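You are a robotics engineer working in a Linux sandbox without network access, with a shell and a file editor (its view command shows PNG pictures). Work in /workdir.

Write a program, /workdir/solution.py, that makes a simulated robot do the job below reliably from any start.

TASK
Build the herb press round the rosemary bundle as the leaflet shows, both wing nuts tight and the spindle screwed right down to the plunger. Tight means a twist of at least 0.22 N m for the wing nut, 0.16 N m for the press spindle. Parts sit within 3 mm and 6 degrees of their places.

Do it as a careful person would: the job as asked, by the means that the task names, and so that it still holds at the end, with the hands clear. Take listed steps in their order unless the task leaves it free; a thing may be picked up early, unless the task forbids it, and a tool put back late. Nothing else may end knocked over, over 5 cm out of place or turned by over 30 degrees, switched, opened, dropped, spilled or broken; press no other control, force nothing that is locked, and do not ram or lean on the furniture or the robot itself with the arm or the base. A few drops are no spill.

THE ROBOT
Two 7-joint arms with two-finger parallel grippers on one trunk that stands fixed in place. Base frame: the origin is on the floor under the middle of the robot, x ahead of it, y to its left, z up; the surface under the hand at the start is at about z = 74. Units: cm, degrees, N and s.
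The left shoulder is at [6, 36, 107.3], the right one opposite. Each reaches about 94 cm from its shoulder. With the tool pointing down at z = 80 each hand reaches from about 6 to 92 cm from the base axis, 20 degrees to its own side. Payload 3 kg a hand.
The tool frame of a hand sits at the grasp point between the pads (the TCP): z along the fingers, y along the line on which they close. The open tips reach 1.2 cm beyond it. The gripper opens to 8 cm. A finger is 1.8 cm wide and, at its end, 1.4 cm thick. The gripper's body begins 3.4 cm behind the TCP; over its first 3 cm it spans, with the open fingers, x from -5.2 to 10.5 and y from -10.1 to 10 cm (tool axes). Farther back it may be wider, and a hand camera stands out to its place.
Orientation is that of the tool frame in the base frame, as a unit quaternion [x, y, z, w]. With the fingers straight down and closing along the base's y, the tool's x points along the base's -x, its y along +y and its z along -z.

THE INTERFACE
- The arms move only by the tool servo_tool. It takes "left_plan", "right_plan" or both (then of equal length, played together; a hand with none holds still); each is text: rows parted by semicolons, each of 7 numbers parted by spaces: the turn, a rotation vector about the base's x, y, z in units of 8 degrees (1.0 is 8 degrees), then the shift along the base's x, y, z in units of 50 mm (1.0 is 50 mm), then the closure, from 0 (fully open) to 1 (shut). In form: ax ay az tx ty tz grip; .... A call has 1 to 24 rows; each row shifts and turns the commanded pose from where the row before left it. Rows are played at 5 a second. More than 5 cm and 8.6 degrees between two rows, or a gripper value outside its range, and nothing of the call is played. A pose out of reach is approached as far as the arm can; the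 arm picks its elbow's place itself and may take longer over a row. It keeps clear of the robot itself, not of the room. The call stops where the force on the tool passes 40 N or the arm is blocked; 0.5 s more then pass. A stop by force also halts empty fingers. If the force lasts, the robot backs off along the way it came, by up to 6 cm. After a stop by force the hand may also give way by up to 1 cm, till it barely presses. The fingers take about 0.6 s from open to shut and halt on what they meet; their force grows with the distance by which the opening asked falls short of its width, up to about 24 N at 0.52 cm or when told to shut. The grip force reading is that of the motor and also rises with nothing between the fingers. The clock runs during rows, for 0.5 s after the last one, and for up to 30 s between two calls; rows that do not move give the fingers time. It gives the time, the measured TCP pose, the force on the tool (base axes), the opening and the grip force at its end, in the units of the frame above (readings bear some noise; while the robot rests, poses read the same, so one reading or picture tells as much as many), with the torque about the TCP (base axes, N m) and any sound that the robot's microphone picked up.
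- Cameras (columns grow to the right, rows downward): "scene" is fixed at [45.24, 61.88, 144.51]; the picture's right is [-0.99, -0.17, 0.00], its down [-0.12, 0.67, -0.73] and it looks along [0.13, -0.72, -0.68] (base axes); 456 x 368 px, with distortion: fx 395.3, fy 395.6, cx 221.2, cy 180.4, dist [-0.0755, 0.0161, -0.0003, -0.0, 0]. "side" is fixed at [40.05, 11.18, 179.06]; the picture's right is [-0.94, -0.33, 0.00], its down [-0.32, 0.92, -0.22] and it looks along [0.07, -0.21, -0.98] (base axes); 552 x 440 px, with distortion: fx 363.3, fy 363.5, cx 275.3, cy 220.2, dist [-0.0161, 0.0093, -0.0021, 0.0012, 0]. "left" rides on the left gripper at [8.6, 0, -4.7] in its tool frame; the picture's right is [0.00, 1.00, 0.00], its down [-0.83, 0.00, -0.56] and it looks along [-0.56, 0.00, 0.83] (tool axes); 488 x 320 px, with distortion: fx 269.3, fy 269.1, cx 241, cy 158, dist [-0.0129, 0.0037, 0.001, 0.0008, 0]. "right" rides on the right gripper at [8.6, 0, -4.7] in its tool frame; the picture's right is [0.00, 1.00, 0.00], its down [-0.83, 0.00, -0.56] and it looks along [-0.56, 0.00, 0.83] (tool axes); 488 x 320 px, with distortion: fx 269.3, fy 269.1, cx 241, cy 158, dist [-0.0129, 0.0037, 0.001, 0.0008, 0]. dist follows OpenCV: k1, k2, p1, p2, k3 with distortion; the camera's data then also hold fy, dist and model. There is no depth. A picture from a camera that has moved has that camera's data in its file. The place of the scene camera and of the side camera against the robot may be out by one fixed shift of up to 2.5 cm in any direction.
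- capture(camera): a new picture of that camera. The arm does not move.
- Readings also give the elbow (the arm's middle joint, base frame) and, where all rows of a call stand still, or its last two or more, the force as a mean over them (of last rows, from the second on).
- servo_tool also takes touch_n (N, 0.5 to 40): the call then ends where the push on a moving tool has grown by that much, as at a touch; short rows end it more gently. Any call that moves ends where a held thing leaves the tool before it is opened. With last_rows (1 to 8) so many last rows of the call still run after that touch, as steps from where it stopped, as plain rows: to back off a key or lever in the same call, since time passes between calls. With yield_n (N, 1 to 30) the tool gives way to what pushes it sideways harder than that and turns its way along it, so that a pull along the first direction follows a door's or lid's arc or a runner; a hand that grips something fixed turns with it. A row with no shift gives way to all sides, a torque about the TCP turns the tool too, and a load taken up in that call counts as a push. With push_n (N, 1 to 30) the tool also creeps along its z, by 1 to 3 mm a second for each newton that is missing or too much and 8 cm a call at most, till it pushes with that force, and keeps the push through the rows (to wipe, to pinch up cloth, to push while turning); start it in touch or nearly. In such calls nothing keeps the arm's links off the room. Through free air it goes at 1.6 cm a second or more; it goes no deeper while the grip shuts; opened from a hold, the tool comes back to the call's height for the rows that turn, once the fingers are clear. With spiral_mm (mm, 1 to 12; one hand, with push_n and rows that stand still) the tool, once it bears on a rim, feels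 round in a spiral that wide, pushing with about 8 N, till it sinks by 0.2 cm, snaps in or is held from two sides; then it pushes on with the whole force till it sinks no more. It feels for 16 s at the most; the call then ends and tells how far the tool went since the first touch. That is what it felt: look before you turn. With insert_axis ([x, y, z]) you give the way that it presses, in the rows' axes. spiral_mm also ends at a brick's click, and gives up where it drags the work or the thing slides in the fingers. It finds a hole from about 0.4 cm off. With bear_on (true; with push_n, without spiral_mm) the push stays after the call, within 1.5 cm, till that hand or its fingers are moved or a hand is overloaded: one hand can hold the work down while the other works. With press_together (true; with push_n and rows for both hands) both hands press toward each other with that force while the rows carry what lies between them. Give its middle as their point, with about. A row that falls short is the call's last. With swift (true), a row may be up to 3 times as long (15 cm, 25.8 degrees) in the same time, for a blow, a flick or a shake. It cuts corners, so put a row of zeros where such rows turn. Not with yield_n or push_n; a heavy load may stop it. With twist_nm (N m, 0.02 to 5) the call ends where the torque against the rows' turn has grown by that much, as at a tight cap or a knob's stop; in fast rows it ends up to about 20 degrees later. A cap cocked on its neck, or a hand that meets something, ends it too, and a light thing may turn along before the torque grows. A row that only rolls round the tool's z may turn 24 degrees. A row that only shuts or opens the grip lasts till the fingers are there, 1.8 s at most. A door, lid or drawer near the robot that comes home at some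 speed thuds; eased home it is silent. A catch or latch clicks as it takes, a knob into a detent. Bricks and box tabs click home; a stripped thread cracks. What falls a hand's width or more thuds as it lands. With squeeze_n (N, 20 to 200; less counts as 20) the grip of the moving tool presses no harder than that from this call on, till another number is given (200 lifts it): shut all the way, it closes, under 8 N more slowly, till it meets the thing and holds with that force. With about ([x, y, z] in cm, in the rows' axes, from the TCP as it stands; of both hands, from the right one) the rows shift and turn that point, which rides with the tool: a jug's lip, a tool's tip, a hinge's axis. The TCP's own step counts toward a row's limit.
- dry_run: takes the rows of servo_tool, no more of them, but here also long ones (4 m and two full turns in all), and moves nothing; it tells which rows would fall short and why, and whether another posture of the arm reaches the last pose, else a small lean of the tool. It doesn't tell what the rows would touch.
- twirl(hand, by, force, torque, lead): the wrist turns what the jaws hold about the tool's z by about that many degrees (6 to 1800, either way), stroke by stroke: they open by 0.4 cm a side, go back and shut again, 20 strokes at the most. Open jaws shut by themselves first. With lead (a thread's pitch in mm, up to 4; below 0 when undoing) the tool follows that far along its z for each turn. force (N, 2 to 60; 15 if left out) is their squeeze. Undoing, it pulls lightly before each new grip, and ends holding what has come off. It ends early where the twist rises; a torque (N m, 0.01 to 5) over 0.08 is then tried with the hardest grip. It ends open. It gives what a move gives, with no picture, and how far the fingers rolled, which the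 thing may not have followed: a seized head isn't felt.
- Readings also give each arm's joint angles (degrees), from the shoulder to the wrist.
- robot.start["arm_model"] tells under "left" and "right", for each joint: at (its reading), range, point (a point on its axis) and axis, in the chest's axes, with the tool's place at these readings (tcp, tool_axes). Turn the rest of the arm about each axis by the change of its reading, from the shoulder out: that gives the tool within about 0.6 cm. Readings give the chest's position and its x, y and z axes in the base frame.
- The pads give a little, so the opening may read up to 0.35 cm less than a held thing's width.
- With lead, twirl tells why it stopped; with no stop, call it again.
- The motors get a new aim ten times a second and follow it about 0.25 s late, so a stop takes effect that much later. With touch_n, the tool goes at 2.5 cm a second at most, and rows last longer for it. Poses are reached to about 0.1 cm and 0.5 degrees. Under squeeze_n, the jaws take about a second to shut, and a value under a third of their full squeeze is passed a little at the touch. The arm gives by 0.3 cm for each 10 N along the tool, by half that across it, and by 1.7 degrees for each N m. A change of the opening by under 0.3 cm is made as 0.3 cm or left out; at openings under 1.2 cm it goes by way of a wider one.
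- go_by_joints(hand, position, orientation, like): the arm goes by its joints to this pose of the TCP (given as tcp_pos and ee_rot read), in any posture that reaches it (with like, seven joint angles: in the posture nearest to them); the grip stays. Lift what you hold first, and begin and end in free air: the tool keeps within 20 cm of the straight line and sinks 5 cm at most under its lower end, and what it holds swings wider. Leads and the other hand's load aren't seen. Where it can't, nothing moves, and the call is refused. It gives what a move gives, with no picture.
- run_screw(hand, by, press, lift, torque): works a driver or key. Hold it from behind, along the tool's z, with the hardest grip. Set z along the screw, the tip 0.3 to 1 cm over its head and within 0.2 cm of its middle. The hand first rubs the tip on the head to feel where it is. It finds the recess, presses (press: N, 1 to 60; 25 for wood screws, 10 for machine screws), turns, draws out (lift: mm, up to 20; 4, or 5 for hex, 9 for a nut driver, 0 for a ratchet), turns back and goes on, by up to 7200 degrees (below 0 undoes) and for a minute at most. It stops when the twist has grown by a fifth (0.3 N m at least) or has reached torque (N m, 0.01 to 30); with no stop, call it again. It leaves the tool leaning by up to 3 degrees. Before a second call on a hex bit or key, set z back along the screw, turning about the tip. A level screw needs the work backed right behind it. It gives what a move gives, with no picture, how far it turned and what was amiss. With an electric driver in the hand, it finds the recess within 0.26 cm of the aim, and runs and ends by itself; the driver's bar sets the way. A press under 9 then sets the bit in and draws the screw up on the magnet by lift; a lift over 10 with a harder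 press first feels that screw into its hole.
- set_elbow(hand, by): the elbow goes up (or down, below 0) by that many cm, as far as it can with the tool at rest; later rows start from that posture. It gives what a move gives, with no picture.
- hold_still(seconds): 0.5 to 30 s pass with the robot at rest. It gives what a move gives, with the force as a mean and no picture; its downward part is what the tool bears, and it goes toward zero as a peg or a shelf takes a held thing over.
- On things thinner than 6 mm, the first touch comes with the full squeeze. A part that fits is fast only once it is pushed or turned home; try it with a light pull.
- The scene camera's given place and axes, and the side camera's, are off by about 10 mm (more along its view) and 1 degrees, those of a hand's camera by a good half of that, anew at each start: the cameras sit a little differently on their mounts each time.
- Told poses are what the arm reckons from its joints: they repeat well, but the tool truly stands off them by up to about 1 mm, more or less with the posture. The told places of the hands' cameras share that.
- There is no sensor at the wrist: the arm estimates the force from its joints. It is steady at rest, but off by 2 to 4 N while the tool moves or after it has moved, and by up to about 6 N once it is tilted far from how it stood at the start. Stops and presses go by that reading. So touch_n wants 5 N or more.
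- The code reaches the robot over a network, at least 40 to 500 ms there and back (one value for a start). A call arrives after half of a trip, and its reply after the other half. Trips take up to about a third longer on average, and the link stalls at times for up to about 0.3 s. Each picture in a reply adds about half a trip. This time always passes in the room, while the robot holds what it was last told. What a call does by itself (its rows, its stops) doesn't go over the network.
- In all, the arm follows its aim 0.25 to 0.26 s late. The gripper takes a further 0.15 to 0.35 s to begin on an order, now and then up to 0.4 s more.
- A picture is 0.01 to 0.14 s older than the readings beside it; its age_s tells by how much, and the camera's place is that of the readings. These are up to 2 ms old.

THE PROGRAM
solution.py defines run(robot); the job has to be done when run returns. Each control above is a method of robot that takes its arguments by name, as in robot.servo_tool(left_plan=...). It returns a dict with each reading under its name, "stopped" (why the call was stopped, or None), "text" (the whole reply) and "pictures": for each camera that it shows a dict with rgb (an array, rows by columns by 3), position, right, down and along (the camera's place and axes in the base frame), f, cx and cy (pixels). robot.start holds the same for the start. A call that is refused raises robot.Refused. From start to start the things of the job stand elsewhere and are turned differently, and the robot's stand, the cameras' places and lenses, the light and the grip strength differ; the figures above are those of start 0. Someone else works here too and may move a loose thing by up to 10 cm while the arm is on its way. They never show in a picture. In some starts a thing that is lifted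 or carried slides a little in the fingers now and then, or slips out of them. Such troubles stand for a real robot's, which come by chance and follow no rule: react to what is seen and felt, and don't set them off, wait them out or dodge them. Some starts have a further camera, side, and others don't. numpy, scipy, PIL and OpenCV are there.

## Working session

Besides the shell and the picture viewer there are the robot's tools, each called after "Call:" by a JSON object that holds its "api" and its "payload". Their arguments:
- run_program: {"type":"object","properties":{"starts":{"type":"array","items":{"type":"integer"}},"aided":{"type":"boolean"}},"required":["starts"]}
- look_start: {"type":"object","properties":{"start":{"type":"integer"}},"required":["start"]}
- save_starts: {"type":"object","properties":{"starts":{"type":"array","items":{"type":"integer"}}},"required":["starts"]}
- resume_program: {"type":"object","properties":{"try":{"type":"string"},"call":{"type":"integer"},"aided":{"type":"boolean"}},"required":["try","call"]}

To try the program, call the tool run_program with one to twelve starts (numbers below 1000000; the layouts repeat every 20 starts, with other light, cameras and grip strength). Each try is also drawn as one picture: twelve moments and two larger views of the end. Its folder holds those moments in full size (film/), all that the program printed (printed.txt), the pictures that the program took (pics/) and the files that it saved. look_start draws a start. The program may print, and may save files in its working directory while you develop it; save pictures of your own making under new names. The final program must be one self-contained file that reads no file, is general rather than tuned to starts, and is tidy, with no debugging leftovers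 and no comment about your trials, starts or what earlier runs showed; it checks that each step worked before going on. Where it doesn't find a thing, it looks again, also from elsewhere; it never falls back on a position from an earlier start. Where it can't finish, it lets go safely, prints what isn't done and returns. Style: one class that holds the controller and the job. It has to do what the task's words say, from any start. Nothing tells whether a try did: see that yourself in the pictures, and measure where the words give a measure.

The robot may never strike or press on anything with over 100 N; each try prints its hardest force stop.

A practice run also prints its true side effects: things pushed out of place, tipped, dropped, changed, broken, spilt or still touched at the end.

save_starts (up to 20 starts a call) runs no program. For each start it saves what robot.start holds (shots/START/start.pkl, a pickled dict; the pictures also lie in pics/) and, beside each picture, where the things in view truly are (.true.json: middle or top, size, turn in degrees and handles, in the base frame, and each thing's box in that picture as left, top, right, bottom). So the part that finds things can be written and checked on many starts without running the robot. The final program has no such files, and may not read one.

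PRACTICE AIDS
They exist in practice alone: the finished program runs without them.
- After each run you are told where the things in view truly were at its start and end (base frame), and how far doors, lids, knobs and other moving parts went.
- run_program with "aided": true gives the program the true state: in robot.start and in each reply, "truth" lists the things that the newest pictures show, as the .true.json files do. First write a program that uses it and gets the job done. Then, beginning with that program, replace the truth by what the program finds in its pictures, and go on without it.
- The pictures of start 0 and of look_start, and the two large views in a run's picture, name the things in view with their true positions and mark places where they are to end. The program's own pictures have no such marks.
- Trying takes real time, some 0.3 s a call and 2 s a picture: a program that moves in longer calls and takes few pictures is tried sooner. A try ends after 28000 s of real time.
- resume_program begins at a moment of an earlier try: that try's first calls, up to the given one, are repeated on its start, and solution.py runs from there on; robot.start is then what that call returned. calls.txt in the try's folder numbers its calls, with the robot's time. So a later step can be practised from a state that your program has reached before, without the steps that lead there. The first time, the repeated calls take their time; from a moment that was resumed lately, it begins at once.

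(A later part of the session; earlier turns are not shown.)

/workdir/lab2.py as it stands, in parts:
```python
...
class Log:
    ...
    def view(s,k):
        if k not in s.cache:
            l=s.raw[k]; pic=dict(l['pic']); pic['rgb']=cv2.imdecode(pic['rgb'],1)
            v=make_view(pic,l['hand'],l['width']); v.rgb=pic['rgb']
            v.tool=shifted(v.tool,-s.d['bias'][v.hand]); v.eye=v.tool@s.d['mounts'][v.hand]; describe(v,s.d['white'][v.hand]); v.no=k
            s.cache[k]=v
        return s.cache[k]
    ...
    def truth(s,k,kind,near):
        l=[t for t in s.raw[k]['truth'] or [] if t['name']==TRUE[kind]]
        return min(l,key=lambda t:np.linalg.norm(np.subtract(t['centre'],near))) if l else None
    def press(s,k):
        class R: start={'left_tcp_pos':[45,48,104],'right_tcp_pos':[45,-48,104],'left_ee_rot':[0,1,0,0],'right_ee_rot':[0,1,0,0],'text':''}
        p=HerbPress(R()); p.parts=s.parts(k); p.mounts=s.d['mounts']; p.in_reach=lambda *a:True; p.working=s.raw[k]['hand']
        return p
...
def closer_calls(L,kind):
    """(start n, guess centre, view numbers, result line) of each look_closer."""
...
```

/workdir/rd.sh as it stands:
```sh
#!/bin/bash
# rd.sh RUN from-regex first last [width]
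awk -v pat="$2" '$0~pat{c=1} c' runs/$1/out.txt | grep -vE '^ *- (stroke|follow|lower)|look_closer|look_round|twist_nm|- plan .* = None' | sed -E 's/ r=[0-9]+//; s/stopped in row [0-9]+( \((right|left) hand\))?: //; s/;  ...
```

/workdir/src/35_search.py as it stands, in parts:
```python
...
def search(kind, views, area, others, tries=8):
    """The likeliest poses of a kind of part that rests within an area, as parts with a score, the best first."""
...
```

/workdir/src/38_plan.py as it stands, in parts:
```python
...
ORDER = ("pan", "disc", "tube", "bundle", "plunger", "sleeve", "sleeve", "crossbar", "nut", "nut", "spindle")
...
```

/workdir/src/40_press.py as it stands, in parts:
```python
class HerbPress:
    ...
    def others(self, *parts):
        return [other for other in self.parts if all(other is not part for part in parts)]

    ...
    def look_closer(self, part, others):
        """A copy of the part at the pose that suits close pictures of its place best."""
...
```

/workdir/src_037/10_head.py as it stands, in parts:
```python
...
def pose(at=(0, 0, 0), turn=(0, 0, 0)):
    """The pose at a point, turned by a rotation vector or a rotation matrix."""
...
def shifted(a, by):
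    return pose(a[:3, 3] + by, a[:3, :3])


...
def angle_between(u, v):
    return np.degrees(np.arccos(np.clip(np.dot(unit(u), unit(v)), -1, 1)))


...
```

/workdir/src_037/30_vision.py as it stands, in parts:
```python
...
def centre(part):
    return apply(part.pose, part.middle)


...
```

```bash
cd /workdir && ./rd.sh 039_start406 'install' 1 200 170 | head -14;  ./rd.sh 039_start406 'install' 1 200 170 | grep -vE '^ *\. [0-9]+ [lr][0-9]+ +(\{.touch_n.: [0-9]+\} )?p=[^S]*$' | head -50; echo ======; ./rd.sh 040_start406 'install' 1 300 170 | grep -vE '^ *\. [0-9]+ [lr][0-9]+ +(\{.touch_n.: [0-9]+\} )?p=[^S]*$' | head -70
```

```text
> install nut [74.25 -9.69 89.88] tilt 0.0 ERR [0.05 -0.09 -0.02] ttilt 0 on base [-7.8 0.0 14.8] t=477.0 n=0
  > screw_down nut [74.25 -9.69 89.88] tilt 0.0 ERR [0.05 -0.09 -0.02] ttilt 0 on base [-7.8 0.0 14.8] t=477.0 n=0
    . 1 r1  p=[74.31, -9.7, 90.32] F=[1.1, -1.1, -0.3] M=-0.04 w=1.58 g=44.9  
    . 3 r1  p=[74.26, -9.67, 90.34] F=[0.9, -1.7, -0.6] M=-0.06 w=5.18 g=0.1  
    . 5 r1  p=[74.26, -9.69, 90.51] F=[-2.6, -1.3, -1.3] M=-0.08 w=1.56 g=45.0  
    . 7 r1  p=[74.26, -9.68, 90.47] F=[1.5, -1.2, 0.9] M=0.03 w=5.16 g=0.1  
    . 9 r1  p=[74.25, -9.68, 90.45] F=[0.7, -1.1, -0.5] M=0.06 w=1.56 g=45.4  
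    . 11 r1  p=[74.25, -9.66, 90.4] F=[1.2, -1.4, -1.0] M=0.12 w=5.26 g=0.0  
    . 13 r1  p=[74.25, -9.66, 90.36] F=[1.5, -0.6, -0.3] M=0.06 w=1.56 g=45.4  
    . 15 r1  p=[74.27, -9.7, 90.3] F=[1.5, -1.0, -0.9] M=-0.02 w=5.26 g=0.1  
    . 17 r1  p=[74.27, -9.67, 90.31] F=[1.0, -1.3, -0.1] M=0.19 w=1.56 g=44.7  
    . 19 r1  p=[74.27, -9.65, 90.26] F=[-0.2, -1.2, 0.1] M=0.0 w=5.26 g=0.1  
    . 21 r1  p=[74.27, -9.72, 90.25] F=[1.2, -1.1, 0.6] M=0.09 w=1.56 g=45.2  
    . 23 r1  p=[74.22, -9.68, 90.1] F=[1.5, -0.9, -0.6] M=-0.08 w=5.26 g=0.0  
> install nut [74.25 -9.69 89.88] tilt 0.0 ERR [0.05 -0.09 -0.02] ttilt 0 on base [-7.8 0.0 14.8] t=477.0 n=0
  > screw_down nut [74.25 -9.69 89.88] tilt 0.0 ERR [0.05 -0.09 -0.02] ttilt 0 on base [-7.8 0.0 14.8] t=477.0 n=0
    > find nut [74.17 -9.70 89.07] tilt 0.0 sc 0.00 ERR [-0.03 -0.00 -0.03] ttilt 0 0.45 t=618.0 n=70
          MISSED view0 nut [67.63 -32.25 81.88] tilt 0.1 sc 0.00 ERR [5.73 -10.15 6.28] ttilt 90
    < find = True nut [74.23 -9.75 89.04] tilt 0.0 ERR [0.03 -0.05 -0.06] ttilt 0
  < screw_down = True nut [74.23 -9.75 89.04] tilt 0.0 ERR [0.03 -0.05 -0.06] ttilt 0
  > find nut [67.63 -32.25 81.88] tilt 0.1 sc 0.00 ERR [5.73 -10.15 6.28] ttilt 90 t=628.3 n=76
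      MISSED view7 nut [74.23 -9.75 89.04] tilt 0.0 sc 0.00 ERR [0.03 -0.05 -0.06] ttilt 0
  < find = True nut [61.94 -22.10 75.59] tilt 91.0 ERR [0.04 0.00 -0.01] ttilt 90
  > find nut [74.23 -9.75 89.04] tilt 0.0 sc 0.00 ERR [0.03 -0.05 -0.06] ttilt 0 t=671.5 n=94
  < find = True nut [74.22 -9.71 89.01] tilt 0.0 ERR [0.02 -0.01 -0.09] ttilt 0
< install = None 
end 694.4 real 2217 ['nut', 'spindle']
======
> install nut [74.29 -9.67 89.72] tilt 0.0 sc 0.00 ERR [12.39 12.43 14.12] ttilt 90 on base [-7.8 0.0 14.8] t=496.2 n=0
  > find nut [74.29 -9.67 89.72] tilt 0.0 sc 0.00 ERR [12.39 12.43 14.12] ttilt 90 t=496.2 n=0
  < find = True nut [89.31 -23.09 75.07] tilt 178.5 ERR [0.01 -0.09 -0.03] ttilt 180
  - plan nut list3 = way(r [89.3 -23.1 75.5] lean 21 roll -37 str 70 glean -21 at [0.0 0.0 0.2] cost 11.4) 
  > grasp nut way(r [89.3 -23.1 75.5] lean 21 roll -37 str 70 glean -21 at [0.0 0.0 0.2] cost 11.4) t=546.7 n=20
    - confirm nut view9 = True nut [89.31 -23.08 75.08] tilt 178.6 ERR [0.01 -0.08 -0.02] ttilt 180 rate 1.0
    . 26 r1 {'squeeze_n': 200} p=[89.27, -23.0, 75.41] F=[-0.1, -1.2, 2.7] M=0.21 w=1.58 g=45.2  
  < grasp = True 
  - measure_load view10 = True nut [89.17 -23.04 80.98] tilt 175.0 ERR [-0.33 -0.04 -0.02] ttilt 180 held [-0.19 0.14 -0.69] ax [0.42 -0.06 0.91] 0.60 [0.51]
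  > set_down on base [-7.8 0.0 14.8] t=567.0 n=28
    > put on right board [5.0 10.5 0.8] t=567.0 n=28
    < put = False 
    > put on right board [2.5 10.5 0.8] t=567.0 n=28
    < put = False 
    > put on right board [5.0 10.5 0.8] t=567.0 n=28
    < put = False 
    > put on right board [2.5 10.5 0.8] t=567.0 n=28
    < put = False 
    > put on right board [5.0 10.5 0.8] t=567.0 n=28
    < put = False 
    > put on right board [2.5 10.5 0.8] t=567.0 n=28
    < put = False 
    > put on right board [5.0 10.5 0.8] t=567.0 n=28
    < put = False 
    > put on right board [2.5 10.5 0.8] t=567.0 n=28
    < put = False 
    > put on right board [5.0 10.5 0.8] t=567.0 n=28
    < put = False 
    > put on right board [2.5 10.5 0.8] t=567.0 n=28
    < put = False 
    > put on right board [5.0 10.5 0.8] t=567.0 n=28
    < put = False 
    > put on right board [2.5 10.5 0.8] t=567.0 n=28
    < put = False 
    > put on right board [5.0 10.5 0.8] t=567.0 n=28
      - measure_load view11 = True nut [88.95 -22.99 87.68] tilt 164.9 ERR [-0.15 0.01 0.08] ttilt 167 held [-0.32 0.02 -0.71] ax [0.40 0.13 0.91] 0.52 [0.52]
      - measure_load view12 = True nut [88.83 -23.03 87.73] tilt 164.6 ERR [-0.17 0.07 0.03] ttilt 167 held [-0.32 0.02 -0.71] ax [0.40 0.13 0.91] 0.66 [0.66]
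      - measure_load view13 = True nut [88.78 -23.09 87.72] tilt 164.3 ERR [-0.22 0.01 0.02] ttilt 166 held [-0.32 0.02 -0.71] ax [0.40 0.13 0.91] 0.65 [0.65]
      - measure_load view14 = True nut [88.57 -23.14 87.67] tilt 164.1 ERR [-0.23 -0.04 0.07] ttilt 166 held [-0.32 0.02 -0.71] ax [0.40 0.13 0.91] 0.58 [0.58]
    < put = False 
    > put on right board [2.5 10.5 0.8] t=583.9 n=40
    < put = False 
    > put on right board [5.0 10.5 0.8] t=583.9 n=40
    < put = False 
    > put on right board [2.5 10.5 0.8] t=583.9 n=40
    < put = False 
    > put on right board [2.5 10.5 0.8] t=583.9 n=40
      - measure_load view15 = True nut [80.87 -33.07 79.14] tilt 116.2 ERR [0.17 -0.07 0.04] ttilt 118 held [-0.32 0.02 -0.71] ax [0.40 0.13 0.91] 0.97 []
      > insert right [80.72 -33.24 76.73] on right board [2.5 10.5 0.8] [0.00 0.00 0.00] t=594.4 n=45
          . 47 r5 {'touch_n': 6} p=[80.79, -33.21, 76.98] F=[2.8, -0.9, 0.1] M=0.29 w=1.56 g=44.8 STOP touch; 
      < insert = True 
    < put = True 
    > let_go on right board [2.5 10.5 0.8] t=598.1 n=47
      MISSED view16 nut [80.89 -32.99 76.29] tilt 116.3 sc 0.00 ERR [-0.71 0.01 0.69] ttilt 90
      - confirm nut view16 = False nut [80.89 -32.99 76.29] tilt 116.3 sc 0.00 ERR [-0.71 0.01 0.69] ttilt 90 rate 0.25
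    < let_go = None 
  < set_down = None 
  > find nut [80.89 -32.99 76.29] tilt 116.3 sc 0.00 ERR [-0.71 0.01 0.69] ttilt 90 t=602.5 n=51
  < find = True nut [81.63 -33.12 75.60] tilt 89.8 ERR [0.03 -0.12 -0.00] ttilt 90
  - plan nut list100 = way(r [81.5 -32.8 76.0] lean 0 roll -111 str 68 glean 90 at [0.0 0.0 1.4] cost 4.2) 
  > grasp nut way(r [81.5 -32.8 76.0] lean 0 roll -111 str 68 glean 90 at [0.0 0.0 1.4] cost 4.2) t=613.8 n=59
    - confirm nut view20 = True nut [81.62 -33.12 75.60] tilt 89.8 ERR [0.02 -0.12 0.00] ttilt 90 rate 0.92
    . 65 r1 {'squeeze_n': 200} p=[81.47, -32.79, 75.99] F=[0.6, -1.4, -0.1] M=0.01 w=3.72 g=44.2  
  < grasp = True 
  - measure_load view21 = True nut [81.64 -33.13 81.60] tilt 89.7 ERR [-0.06 -0.03 -0.00] ttilt 90 held [-1.40 -0.00 0.43] ax [1.00 0.00 -0.00] 1.01 []
  > put on right board [2.5 10.5 0.8] t=638.4 n=67
    - measure_load view22 = True nut [80.81 -32.82 78.48] tilt 90.3 ERR [0.01 -0.02 -0.02] ttilt 91 held [-1.40 -0.00 0.43] ax [1.00 0.00 -0.00] 1.26 []
    > insert right [80.51 -32.95 76.36] on right board [2.5 10.5 0.8] [0.00 0.00 0.00] t=643.9 n=71
    < insert = True 
  < put = True 
```

```bash
cd /workdir && ./rd.sh 040_start406 'install' 1 400 170 | grep -vE '^ *\. [0-9]+ [lr][0-9]+ +(\{.touch_n.: [0-9]+\} )?p=[^S]*$' | sed -n 71,125p; sed -n '/> screw_down/,$p' runs/040_start406/out.txt | grep -E '^ *\. ' | sed -E 's/q=\[[^]]*\]//' | cut -c1-130 | head -12; python an.py '037_*' | cut -c1-200 | head -70
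```

```text
  > let_go on right board [2.5 10.5 0.8] t=647.4 n=73
    - confirm nut view23 = True nut [80.83 -32.94 75.63] tilt 90.0 ERR [-0.07 -0.14 0.03] ttilt 90 rate 1.03
  < let_go = None 
  - plan nut list123 = way(r [80.7 -33.0 76.3] lean 20 roll -31 str 61 glean 70 at [0.0 0.0 1.2] cost 3.4) 
  > grasp nut way(r [80.7 -33.0 76.3] lean 20 roll -31 str 61 glean 70 at [0.0 0.0 1.2] cost 3.4) t=652.1 n=79
    - confirm nut view24 = True nut [80.78 -32.93 75.63] tilt 90.0 ERR [-0.12 -0.13 0.03] ttilt 90 rate 1.1
    . 85 r1 {'squeeze_n': 200} p=[80.69, -32.96, 76.23] F=[1.1, -1.1, 5.0] M=0.03 w=3.72 g=45.2  
  < grasp = True 
  - measure_load view25 = True nut [80.76 -32.98 81.57] tilt 89.9 ERR [-0.14 -0.08 0.07] ttilt 90 held [-0.95 0.00 0.91] ax [0.94 0.00 -0.34] 1.23 []
  > put on right board [5.0 10.5 0.8] t=670.1 n=87
    - measure_load view26 = True nut [81.25 -35.31 78.89] tilt 21.9 ERR [-0.05 0.09 -0.01] ttilt 22 held [-0.95 0.00 0.91] ax [0.94 0.00 -0.34] 1.10 []
    > insert right [81.19 -34.84 76.72] on right board [5.0 10.5 0.8] [0.00 0.00 0.00] t=679.4 n=92
    < insert = True 
  < put = True 
  > let_go on right board [5.0 10.5 0.8] t=682.9 n=94
    - confirm nut view27 = False nut [81.30 -35.27 76.11] tilt 22.0 ERR [0.00 -0.57 0.21] ttilt 0 rate 0.45
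  < let_go = None 
  > find nut [81.30 -35.27 76.11] tilt 22.0 sc 0.00 ERR [0.00 -0.57 0.21] ttilt 0 t=687.4 n=98
  < find = True nut [81.31 -34.79 75.84] tilt 0.0 ERR [0.01 -0.09 -0.06] ttilt 0
  - plan nut list108 = way(r [81.3 -34.8 76.3] lean 0 roll -49 str 67 glean 0 at [0.0 0.0 1.6] cost 0.1) 
  > grasp nut way(r [81.3 -34.8 76.3] lean 0 roll -49 str 67 glean 0 at [0.0 0.0 1.6] cost 0.1) t=701.9 n=107
    - confirm nut view31 = True nut [81.31 -34.80 75.84] tilt 0.0 ERR [0.01 -0.10 -0.06] ttilt 0 rate 1.03
    . 112 r1 {'squeeze_n': 200} p=[81.3, -34.77, 76.31] F=[1.8, -1.8, 0.0] M=-0.01 w=1.58 g=45.1  
  < grasp = True 
  - measure_load view32 = True nut [81.26 -34.77 81.85] tilt 0.1 ERR [-0.04 -0.07 -0.05] ttilt 0 held [0.00 0.00 1.55] ax [0.00 -0.00 -1.00] 1.00 []
  > put on base [-7.8 0.0 14.8] t=717.7 n=114
    - measure_load view33 = True nut [74.25 -9.70 92.55] tilt 0.2 ERR [0.05 -0.00 -0.05] ttilt 0 held [0.00 0.00 1.55] ax [0.00 -0.00 -1.00] 1.05 []
    > insert right [74.33 -9.66 90.35] on base [-7.8 0.0 14.8] [0.00 0.00 0.00] t=724.6 n=118
        . 120 r9 {'touch_n': 6} p=[74.24, -9.72, 90.27] F=[-2.9, -1.8, 0.8] M=-0.06 w=1.58 g=44.9 STOP touch; 
    < insert = True 
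  < put = True 
  > screw_down nut [74.33 -9.66 89.88] tilt 0.0 ERR [0.13 0.04 -0.02] ttilt 0 on base [-7.8 0.0 14.8] t=728.6 n=120
    > find nut [74.16 -9.70 89.07] tilt 0.0 sc 0.00 ERR [-0.04 0.00 -0.03] ttilt 0 0.45 t=862.1 n=182
    < find = True nut [74.22 -9.75 89.03] tilt 0.0 ERR [0.02 -0.05 -0.07] ttilt 0
  < screw_down = True nut [74.22 -9.75 89.03] tilt 0.0 ERR [0.02 -0.05 -0.07] ttilt 0
< install = None 
end 882.8 real 1550 ['nut', 'spindle']
    . 121 r1  p=[74.24, -9.72, 90.27] F=[-4.8, -3.7, 2.9] M=-0.04 w=1.58 g=44.7   
      . 122 r23 {'twist_nm': 0.42000000000000004} p=[74.23, -9.68, 90.22] F=[-3.6, -2.8, 1.0] M=0.0 w=1.58 g=45.5   
    . 123 r1  p=[74.23, -9.68, 90.22] F=[1.6, -1.0, -1.4] M=-0.02 w=5.18 g=0.1   
    . 125 r1  p=[74.27, -9.75, 90.36] F=[-3.7, -4.2, 0.9] M=-0.03 w=1.58 g=45.0   
      . 126 r9 {'twist_nm': 0.55} p=[74.22, -9.63, 90.27] F=[-3.3, -3.4, -0.2] M=0.05 w=1.58 g=44.7   
    . 127 r1  p=[74.35, -9.66, 90.3] F=[1.3, -2.8, -0.8] M=0.02 w=5.18 g=0.1   
    . 129 r1  p=[74.25, -9.73, 90.27] F=[-1.4, -1.8, -0.4] M=0.09 w=1.58 g=45.3   
      . 130 r9 {'twist_nm': 0.55} p=[74.23, -9.65, 90.22] F=[0.2, -0.3, 0.1] M=-0.08 w=1.58 g=45.2   
    . 131 r1  p=[74.27, -9.69, 90.23] F=[1.5, -1.2, -0.9] M=-0.07 w=5.18 g=0.1   
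    . 133 r1  p=[74.25, -9.71, 90.29] F=[1.5, -1.8, 0.0] M=-0.02 w=1.58 g=44.8   
      . 134 r9 {'twist_nm': 0.55} p=[74.25, -9.67, 90.22] F=[0.9, -0.1, 2.8] M=-0.09 w=1.58 g=45.3   
    . 135 r1  p=[74.21, -9.7, 90.15] F=[1.2, -2.7, -1.0] M=-0.1 w=5.18 g=0.1   
037_start400 
  base: g FORCE35 g FORCE50 
  sleeve t306 n160: g MISS(spindle) >base F(spindle) 
  nut t424 n226: F g >board g MISS(nut) >block el F g >base F screw+ 
  nut t676 n357: g >board FORCE385 g >block MISS(spindle) F(spindle) g >base F screw+ 
  spindle t958 n494: g >crossbar g F screw+ 
  end 1123.6 real 4246 []
037_start401 
  disc t114 n47: el g >pan 
  nut t394 n190: F el g >block g >base F screw+ 
  nut t634 n296: F g >block SLIP317 p- F g sd >board p- >board p- >board p- F g >board g >block g >base F screw+ 
  spindle t1062 n492: F g >crossbar g F screw+ el 
  end 1278.4 real 5010 []
037_start402 
  pan t39 n27: F el MISS(disc) el el g >base F(disc) 
  disc t132 n62: g >pan SLIP76 i- p- F 
  bundle t197 n101: F g >tube 
  plunger t249 n132: g >tube SLIP143 p- F ROOM F ROOM F ROOM F ROOM F ROOM F ROOM 
  RuntimeError: no hand can get at the plunger 
  end 361.6 real 1187 ['plunger', 'sleeve', 'sleeve', 'crossbar', 'nut', 'nut', 'spindle']
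037_start403 
  base: el g el 
  disc t157 n65: g >board g >pan 
  tube t225 n103: g SLIP111 F MISS(plunger) g >disc F(plunger) 
  bundle t300 n142: F g >tube 
  crossbar t480 n233: g >base el 
  nut t517 n253: F g >block g >base F screw+ 
  nut t756 n358: F g >board g >block el g >base F screw+ 
  spindle t1044 n487: g >crossbar g F screw+ 
  end 1253.8 real 4612 []
037_start404 
  pan t39 n27: el g >base 
  bundle t162 n87: g >tube el 
  nut t336 n192: F el g >board g >block el g >base F screw+ 
  nut t578 n320: F g >block g >base F screw+ 
  spindle t790 n425: g >block MISS(spindle) c- F g >crossbar g F screw+ 
  end 994.2 real 3828 []
037_start405 
  pan t42 n27: el g >base 
  bundle t167 n86: MISS(bundle) c- g- F el g >tube el g 
  crossbar t387 n210: MISS(nut) g >base F(nut) 
  nut t431 n236: g >board c- F g >base F screw+ 
  nut t640 n340: F g >base F screw+ 
  spindle t816 n424: g >crossbar g F screw+ 
  end 997.1 real 3776 []
037_start406 
  pan t40 n27: el g >base 
  disc t109 n49: g- F g >pan SLIP85 p- F 
  sleeve t344 n176: g SLIP184 F g >base 
  nut t438 n229: F g >base heard:thud254 screw- F ROOM F el ROOM F WIDE ROOM F ROOM F ROOM F ROOM 
  RuntimeError: no hand can get at the nut el 
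  end 849.8 real 2208 ['nut', 'nut', 'spindle']
037_start407 
  base: el g el 
  crossbar t331 n188: g >base el 
  nut t361 n208: F g >block g >base F screw+ 
  nut t558 n310: F g >board g >block el g >base F screw+ 
  spindle t807 n441: g sd >board c- F g >crossbar g F screw+ 
  end 1024.8 real 3989 []
037_start408 
  pan t40 n27: el g- F g >base el 
  nut t394 n216: F g >block el g >base F screw+ 
  nut t614 n322: F g >block g >base F screw+ 
  spindle t834 n430: F g sd >board c- F g >crossbar g F screw+ 
  end 1048.8 real 4184 []
037_start409 
  pan t33 n27: el g >base el 
  sleeve t268 n154: MISS(spindle) g >base F(spindle) 
  nut t340 n199: F el g >block g >base F screw+ 
  nut t539 n303: F g >block el MISS(spindle) F(spindle) g >base F screw+ 
```

```bash
cd /workdir && sed -n '/> bring_base_near/,/< bring_base_near/p' runs/037_start400/out.txt | grep -vE "look_round|look_closer" | cut -c1-250; grep -B12 -A6 "^ *\. 385 " runs/037_start400/out.txt | cut -c1-250
```

```text
> bring_base_near t=36.9 n=27 r=347
  - wanted_shift  = [-1.00 3.00 0.00] 
  - plan base [67.09 -14.51 81.45] tilt 0.0 sc 1.09 ERR [-0.01 -0.01 -0.05] ttilt 0 yaw 77/77 list24 = way(r [61.7 -13.3 76.9] lean 0 roll 10 str 52 glean 0 at [0.0 5.5 2.9] cost 1.2) 
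  > grasp base [67.09 -14.51 81.45] tilt 0.0 sc 1.09 ERR [-0.01 -0.01 -0.05] ttilt 0 yaw 77/77 way(r [61.7 -13.3 76.9] lean 0 roll 10 str 52 glean 0 at [0.0 5.5 2.9] cost 1.2) t=70.4 n=29 r=406
    - confirm base [67.07 -14.50 81.45] tilt 0.0 sc 1.09 ERR [-0.03 -0.00 -0.05] ttilt 0 yaw 77/77 view16 = True base [67.07 -14.50 81.45] tilt 0.0 sc 1.09 ERR [-0.03 -0.00 -0.05] ttilt 0 yaw 77/77 rate 1.03
    . 32 r1  p=[61.71, -13.21, 81.46] F=[-0.3, -1.0, 1.0] M=0.25 w=1.99 g=0.0 q=[30 114 -30 37 -35]  
    . 33 r10 {'touch_n': 9} p=[61.72, -13.21, 76.94] F=[-0.2, -1.3, 0.4] M=0.1 w=1.99 g=0.1 q=[27 112 -33 34 -33]  
    . 34 r1 {'squeeze_n': 200} p=[61.75, -13.23, 76.95] F=[1.0, -1.9, 1.0] M=0.16 w=0.7 g=37.9 q=[27 112 -33 34 -33]  
  < grasp = True 
  . 35 r7  p=[61.1, -11.43, 76.83] F=[-1.1, 2.3, 1.6] M=-0.26 w=0.74 g=38.4 q=[27 112 -34 35 -28] STOP stops so far: 1, the hardest at 40 N | stopped in row 7 (right hand): the force on the tool passed its limit at 40 N (the readings are from after t
  . 36 r1  p=[61.1, -11.45, 76.83] F=[-0.3, -3.2, 0.8] M=0.11 w=2.02 g=0.0 q=[27 112 -34 35 -28]  stops so far: 1, the hardest at 40 N
  - follow_press list3 = None base [66.28 -13.21 81.45] tilt 0.0 sc 1.00 ERR [-0.02 -0.01 -0.05] ttilt 0 yaw 74/74 fit 0.76 basescore 1.00
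  - wanted_shift  = [0.00 2.00 0.00] 
  - plan base [66.28 -13.21 81.45] tilt 0.0 sc 1.00 ERR [-0.02 -0.01 -0.05] ttilt 0 yaw 74/74 list24 = way(r [61.0 -11.7 76.9] lean 0 roll 6 str 52 glean 0 at [0.0 5.5 2.9] cost 0.9) 
  > grasp base [66.28 -13.21 81.45] tilt 0.0 sc 1.00 ERR [-0.02 -0.01 -0.05] ttilt 0 yaw 74/74 way(r [61.0 -11.7 76.9] lean 0 roll 6 str 52 glean 0 at [0.0 5.5 2.9] cost 0.9) t=100.4 n=44 r=490
    - confirm base [66.28 -13.20 81.45] tilt 0.0 sc 1.00 ERR [-0.02 -0.00 -0.05] ttilt 0 yaw 74/74 view20 = True base [66.28 -13.20 81.45] tilt 0.0 sc 1.00 ERR [-0.02 -0.00 -0.05] ttilt 0 yaw 74/74 rate 1.01
    . 47 r1  p=[61.04, -11.7, 81.42] F=[-1.7, -1.8, 1.2] M=0.11 w=2.03 g=0.1 q=[26 115 -26 36 -33]  stops so far: 1, the hardest at 40 N
    . 48 r10 {'touch_n': 9} p=[61.0, -11.66, 76.9] F=[0.8, -1.9, -0.9] M=0.12 w=2.03 g=0.1 q=[23 113 -29 32 -31]  stops so far: 1, the hardest at 40 N
    . 49 r1 {'squeeze_n': 200} p=[61.01, -11.67, 76.9] F=[1.3, -2.3, -1.4] M=0.12 w=0.7 g=38.1 q=[23 113 -29 32 -31]  stops so far: 1, the hardest at 40 N
  < grasp = True 
  . 50 r5  p=[61.05, -10.91, 76.84] F=[-1.0, -2.1, 1.8] M=-0.25 w=0.7 g=37.8 q=[22 112 -28 33 -29] STOP stops so far: 2, the hardest at 40 N | stopped in row 5 (right hand): the force on the tool passed its limit at 40 N (the readings are from after 
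  . 51 r1  p=[61.05, -10.91, 76.84] F=[-1.0, -0.8, 0.8] M=0.03 w=2.0 g=0.1 q=[22 112 -29 33 -29]  stops so far: 2, the hardest at 40 N
  - follow_press list3 = None base [66.27 -12.66 81.45] tilt 0.0 sc 1.00 ERR [-0.03 -0.06 -0.05] ttilt 0 yaw 73/73 fit 0.75 basescore 1.00
  - wanted_shift  = [0.00 1.00 0.00] 
< bring_base_near = None 
  > let_go on right board [-10.0 0.5 0.8] t=713.6 n=374 r=2438
    . 375 r1  p=[60.12, -35.36, 76.15] F=[1.7, -0.6, 0.5] M=0.19 w=5.62 g=0.1 q=[11 126 -16 22 -50]  stops so far: 2, the hardest at 40 N
    . 377 r1  p=[60.12, -35.36, 83.12] F=[1.0, -1.2, 0.4] M=0.13 w=8.0 g=0.2 q=[15 129 -12 30 -53]  stops so far: 2, the hardest at 40 N
    - follow_press list1 = None base [66.31 -12.65 81.44] tilt 0.0 sc 1.00 ERR [0.01 0.05 -0.06] ttilt 0 yaw 73/73 fit 0.64 basescore 1.00
    - confirm nut [60.24 -35.05 75.64] tilt 90.0 sc 1.00 ERR [-0.06 -0.05 0.04] ttilt 90 yaw -24/-24 view85 = True nut [60.24 -35.05 75.64] tilt 90.0 sc 1.00 ERR [-0.06 -0.05 0.04] ttilt 90 yaw -24/-24 rate 1.1
  < let_go = None 
  - plan nut [60.24 -35.05 75.64] tilt 90.0 sc 1.00 ERR [-0.06 -0.05 0.04] ttilt 90 yaw -24/-24 list46 = None 
  - plan nut [60.24 -35.05 75.64] tilt 90.0 sc 1.00 ERR [-0.06 -0.05 0.04] ttilt 90 yaw -24/-24 list46 = way(r [60.2 -35.2 76.3] lean 20 roll 32 str 45 glean 70 at [0.0 0.0 1.2] cost 2.4) 
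  > grasp nut [60.24 -35.05 75.64] tilt 90.0 sc 1.00 ERR [-0.06 -0.05 0.04] ttilt 90 yaw -24/-24 way(r [60.2 -35.2 76.3] lean 20 roll 32 str 45 glean 70 at [0.0 0.0 1.2] cost 2.4) t=718.1 n=380 r=2453
    - confirm nut [60.22 -35.07 75.64] tilt 90.0 sc 1.00 ERR [-0.08 -0.07 0.04] ttilt 90 yaw -24/-24 view86 = True nut [60.22 -35.07 75.64] tilt 90.0 sc 1.00 ERR [-0.08 -0.07 0.04] ttilt 90 yaw -24/-24 rate 1.17
    . 383 r1  p=[60.24, -35.11, 80.62] F=[1.5, -1.4, 1.5] M=0.16 w=5.6 g=0.1 q=[34 133 10 16 -83]  stops so far: 2, the hardest at 40 N
    . 384 r11 {'touch_n': 9} p=[60.23, -35.14, 76.25] F=[0.9, -1.4, 4.4] M=0.12 w=5.6 g=0.0 q=[30 131 8 11 -83]  stops so far: 2, the hardest at 40 N
    . 385 r11  p=[60.27, -35.12, 76.26] F=[1.1, -1.7, -0.4] M=0.22 w=5.2 g=0.1 q=[30 130 8 11 -83] STOP stops so far: 3, the hardest at 40 N | stopped in row 2 (right hand): the force on the tool passed its limit at 40 N (the readings are from after 
    . 386 r1 {'squeeze_n': 200} p=[60.25, -35.13, 76.26] F=[0.8, -1.4, -0.1] M=0.19 w=3.74 g=38.4 q=[30 130 8 11 -83]  stops so far: 3, the hardest at 40 N
  < grasp = True 
  . 387 r5 {'touch_n': 15} p=[60.22, -35.16, 82.21] F=[2.1, -1.1, 1.7] M=0.14 w=3.74 g=37.7 q=[36 133 10 18 -83]  stops so far: 3, the hardest at 40 N
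  - measure_load view87 = True nut [60.30 -35.07 81.73] tilt 90.0 sc 1.00 ERR [-0.00 -0.07 0.13] ttilt 90 yaw -24/-24 held [-0.95 0.00 0.91] ax [0.94 -0.00 -0.34] x [0.11 -0.95 0.30] 1.26 []
  > put on right board [7.3 2.3 4.3] t=732.0 n=388 r=2485
    MISSED view88 spindle [76.80 -45.05 75.99] tilt 67.7 sc 0.00 ERR [-4.20 0.05 0.39] ttilt 75 yaw -75/73
```

```bash
cd /workdir && cat > t85.py <<'EOF'
from lab2 import *
for d in sorted(glob.glob('runs/'+sys.argv[1])):
    L=Log(d[5:])
    for kind in sorted(set(ORDER)):
        for n,c,ks,res in closer_calls(L,kind):
            m=re.search(r'\[(\S+) (\S+) (\S+)\] tilt (\S+) sc (\S+)',res)
            if not m or float(m.group(5))>0.97: continue
            p=L.press(ks[0]); cands=[q for q in p.parts if q.kind==kind and not q.mate]
            if not cands: continue
            part=min(cands,key=lambda q:np.linalg.norm(centre(q)-c))
            part.pose=shifted(part.pose,c-centre(part))
            views=[L.view(k) for k in ks]; p.look_round=lambda *a:views
            calls=[]
            def spy(*a,**k):
                r=_bf(*a,**k); calls.append(r); return r
            _bf=globals().get('_bf0') or best_fit; _bf0=_bf; best_fit=spy
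            b=p.look_closer(part,p.others(part)); best_fit=_bf
            t=L.truth(ks[-1],kind,centre(b))
            e=np.linalg.norm(centre(b)-t['centre']) if t else -1
            calls=[r for r in calls if r.kind==kind]
            odd=len(calls)>1 and np.allclose(calls[1].pose,b.pose)
            print(d[5:],kind,n,'was',m.group(5),'scores',[round(float(r.score),2) for r in calls],'ODD' if odd else '',f'err {e:.2f} tilt {angle_between(b.pose[:3,2],Z):.0f}/{t and t["tilt"]}',flush=True)
EOF
(python t85.py '036_*' > o85a.txt 2>&1 &) ; timeout 560 python t85.py '037_*' > o85b.txt 2>&1; wc -l o85a.txt o85b.txt; cat o85a.txt o85b.txt | grep -E "ODD|Error|Trace"; cat o85a.txt o85b.txt | grep -v ODD | awk '{for(i=1;i<=NF;i++) if($i=="err" && $(i+1)>0.4) print}' | head -60
```

```text
  54 o85a.txt
  61 o85b.txt
 115 total
036_start381 nut 363 was 0.24 scores []  err 15.78 tilt 67/0
036_start385 spindle 232 was 0.08 scores []  err 9.19 tilt 77/75
036_start387 nut 408 was 0.19 scores []  err 5.24 tilt 9/0
036_start390 nut 306 was 0.27 scores []  err 2.36 tilt 82/90
036_start391 nut 251 was 0.21 scores []  err 6.25 tilt 76/90
036_start391 nut 398 was 0.75 scores []  err 12.93 tilt 8/0
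036_start391 nut 404 was 0.50 scores []  err 11.50 tilt 91/0
036_start391 nut 416 was 0.31 scores []  err 13.38 tilt 88/0
036_start391 nut 422 was 0.46 scores []  err 19.57 tilt 4/0
036_start391 nut 428 was 0.13 scores []  err 27.64 tilt 12/0
036_start391 nut 435 was 0.19 scores []  err 23.79 tilt 87/0
036_start391 nut 469 was 0.81 scores []  err 21.98 tilt 126/90
036_start391 nut 489 was 0.22 scores []  err 22.81 tilt 81/90
036_start391 nut 501 was 0.32 scores []  err 28.56 tilt 84/90
036_start391 nut 534 was 0.52 scores []  err 14.42 tilt 5/0
036_start391 nut 542 was 0.52 scores []  err 14.42 tilt 6/0
036_start391 nut 548 was 0.66 scores []  err 15.55 tilt 103/0
036_start391 nut 554 was 0.26 scores []  err 22.59 tilt 87/0
036_start391 nut 587 was 0.58 scores []  err 14.36 tilt 10/0
036_start391 nut 596 was 0.65 scores []  err 13.49 tilt 122/0
036_start391 nut 602 was 0.39 scores []  err 14.36 tilt 79/0
036_start391 nut 608 was 0.53 scores []  err 12.62 tilt 9/0
036_start391 nut 614 was 0.81 scores []  err 13.71 tilt 102/0
037_start400 spindle 400 was 0.46 scores []  err 6.04 tilt 97/75
037_start401 nut 318 was 0.00 scores []  err 7.61 tilt 72/122
037_start402 plunger 144 was 0.68 scores []  err 2.46 tilt 118/68
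037_start405 bundle 90 was 0.15 scores []  err 3.46 tilt 16/0
037_start406 disc 56 was 0.28 scores []  err 3.58 tilt 17/0
037_start406 nut 259 was 0.39 scores []  err 18.69 tilt 77/90
037_start406 nut 278 was 0.58 scores []  err 18.35 tilt 88/90
037_start406 nut 284 was 0.60 scores []  err 17.99 tilt 66/90
037_start406 nut 290 was 0.71 scores []  err 18.02 tilt 97/90
037_start406 nut 296 was 0.80 scores []  err 18.57 tilt 87/90
037_start406 nut 303 was 0.66 scores []  err 22.42 tilt 81/90
037_start406 nut 315 was 0.61 scores []  err 22.20 tilt 94/90
037_start406 nut 321 was 0.40 scores []  err 19.03 tilt 98/180
037_start406 nut 327 was 0.07 scores []  err 25.59 tilt 87/90
037_start406 nut 334 was 0.22 scores []  err 36.58 tilt 54/180
037_start406 nut 374 was 0.45 scores []  err 78.66 tilt 86/90
037_start406 nut 381 was 0.66 scores []  err 20.39 tilt 91/90
037_start406 nut 388 was 0.72 scores []  err 18.56 tilt 94/90
037_start406 nut 394 was 0.82 scores []  err 19.55 tilt 77/90
037_start406 nut 400 was 0.94 scores []  err 19.11 tilt 91/90
037_start408 pan 36 was 0.17 scores []  err 4.43 tilt 17/0
037_start415 nut 236 was 0.04 scores []  err 3.53 tilt 75/90
```

```bash
cd /workdir && ls && ls runs | tail -8 && wc -l src/*.py && awk 'length>130 {print FILENAME": "FNR}' src/*.py
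```

```text
an.py
build.py
dev
dump.py
dv.py
e1.py
e90.py
e91.py
e92.py
ed.py
fk.py
lab.py
lab2.py
lg.py
lq.sh
mkresume.py
mosaic.py
o81.txt
o85a.txt
o85b.txt
pics
rd.sh
runs
shots
show.py
solution.py
src
src_021b
src_022
src_025
src_032
src_033
src_036
src_037
start0
t1.py
t10.py
t11.py
t12.py
t13.py
t14.py
t15.py
t16.py
t17.py
t18.py
t19.py
t2.py
t20.py
t21.py
t22.py
t23.py
t24.py
t25.py
t26.py
t27.py
t28.py
t29.py
t3.py
t30.py
t31.py
t32.py
t33.py
t34.py
t35.py
t36.py
t37.py
t38.py
t39.py
t4.py
t40.py
t41.py
t42.py
t43.py
t44.py
t45.py
t46.py
t47.py
t48.py
t5.py
t50.py
t51.py
t52.py
t53.py
t54.py
t55.py
t56.py
t57.py
t58.py
t59.py
t6.py
t60.py
t61.py
t62.py
t63.py
t64.py
t65.py
t66.py
t67.py
t68.py
t69.py
t7.py
t70.py
t71.py
t72.py
t73.py
t74.py
t75.py
t8.py
t80.py
t81.py
t82.py
t83.py
t84.py
t85.py
t9.py
t9b.py
t_ba.py
t_cal.py
t_dim.py
v
037_start407
037_start408
037_start409
037_start413
037_start415
038_start402
039_start406
040_start406
   99 src/10_head.py
  107 src/20_shapes.py
   48 src/25_parts.py
  255 src/30_vision.py
  237 src/35_search.py
  209 src/38_plan.py
  845 src/40_press.py
 1800 total
```

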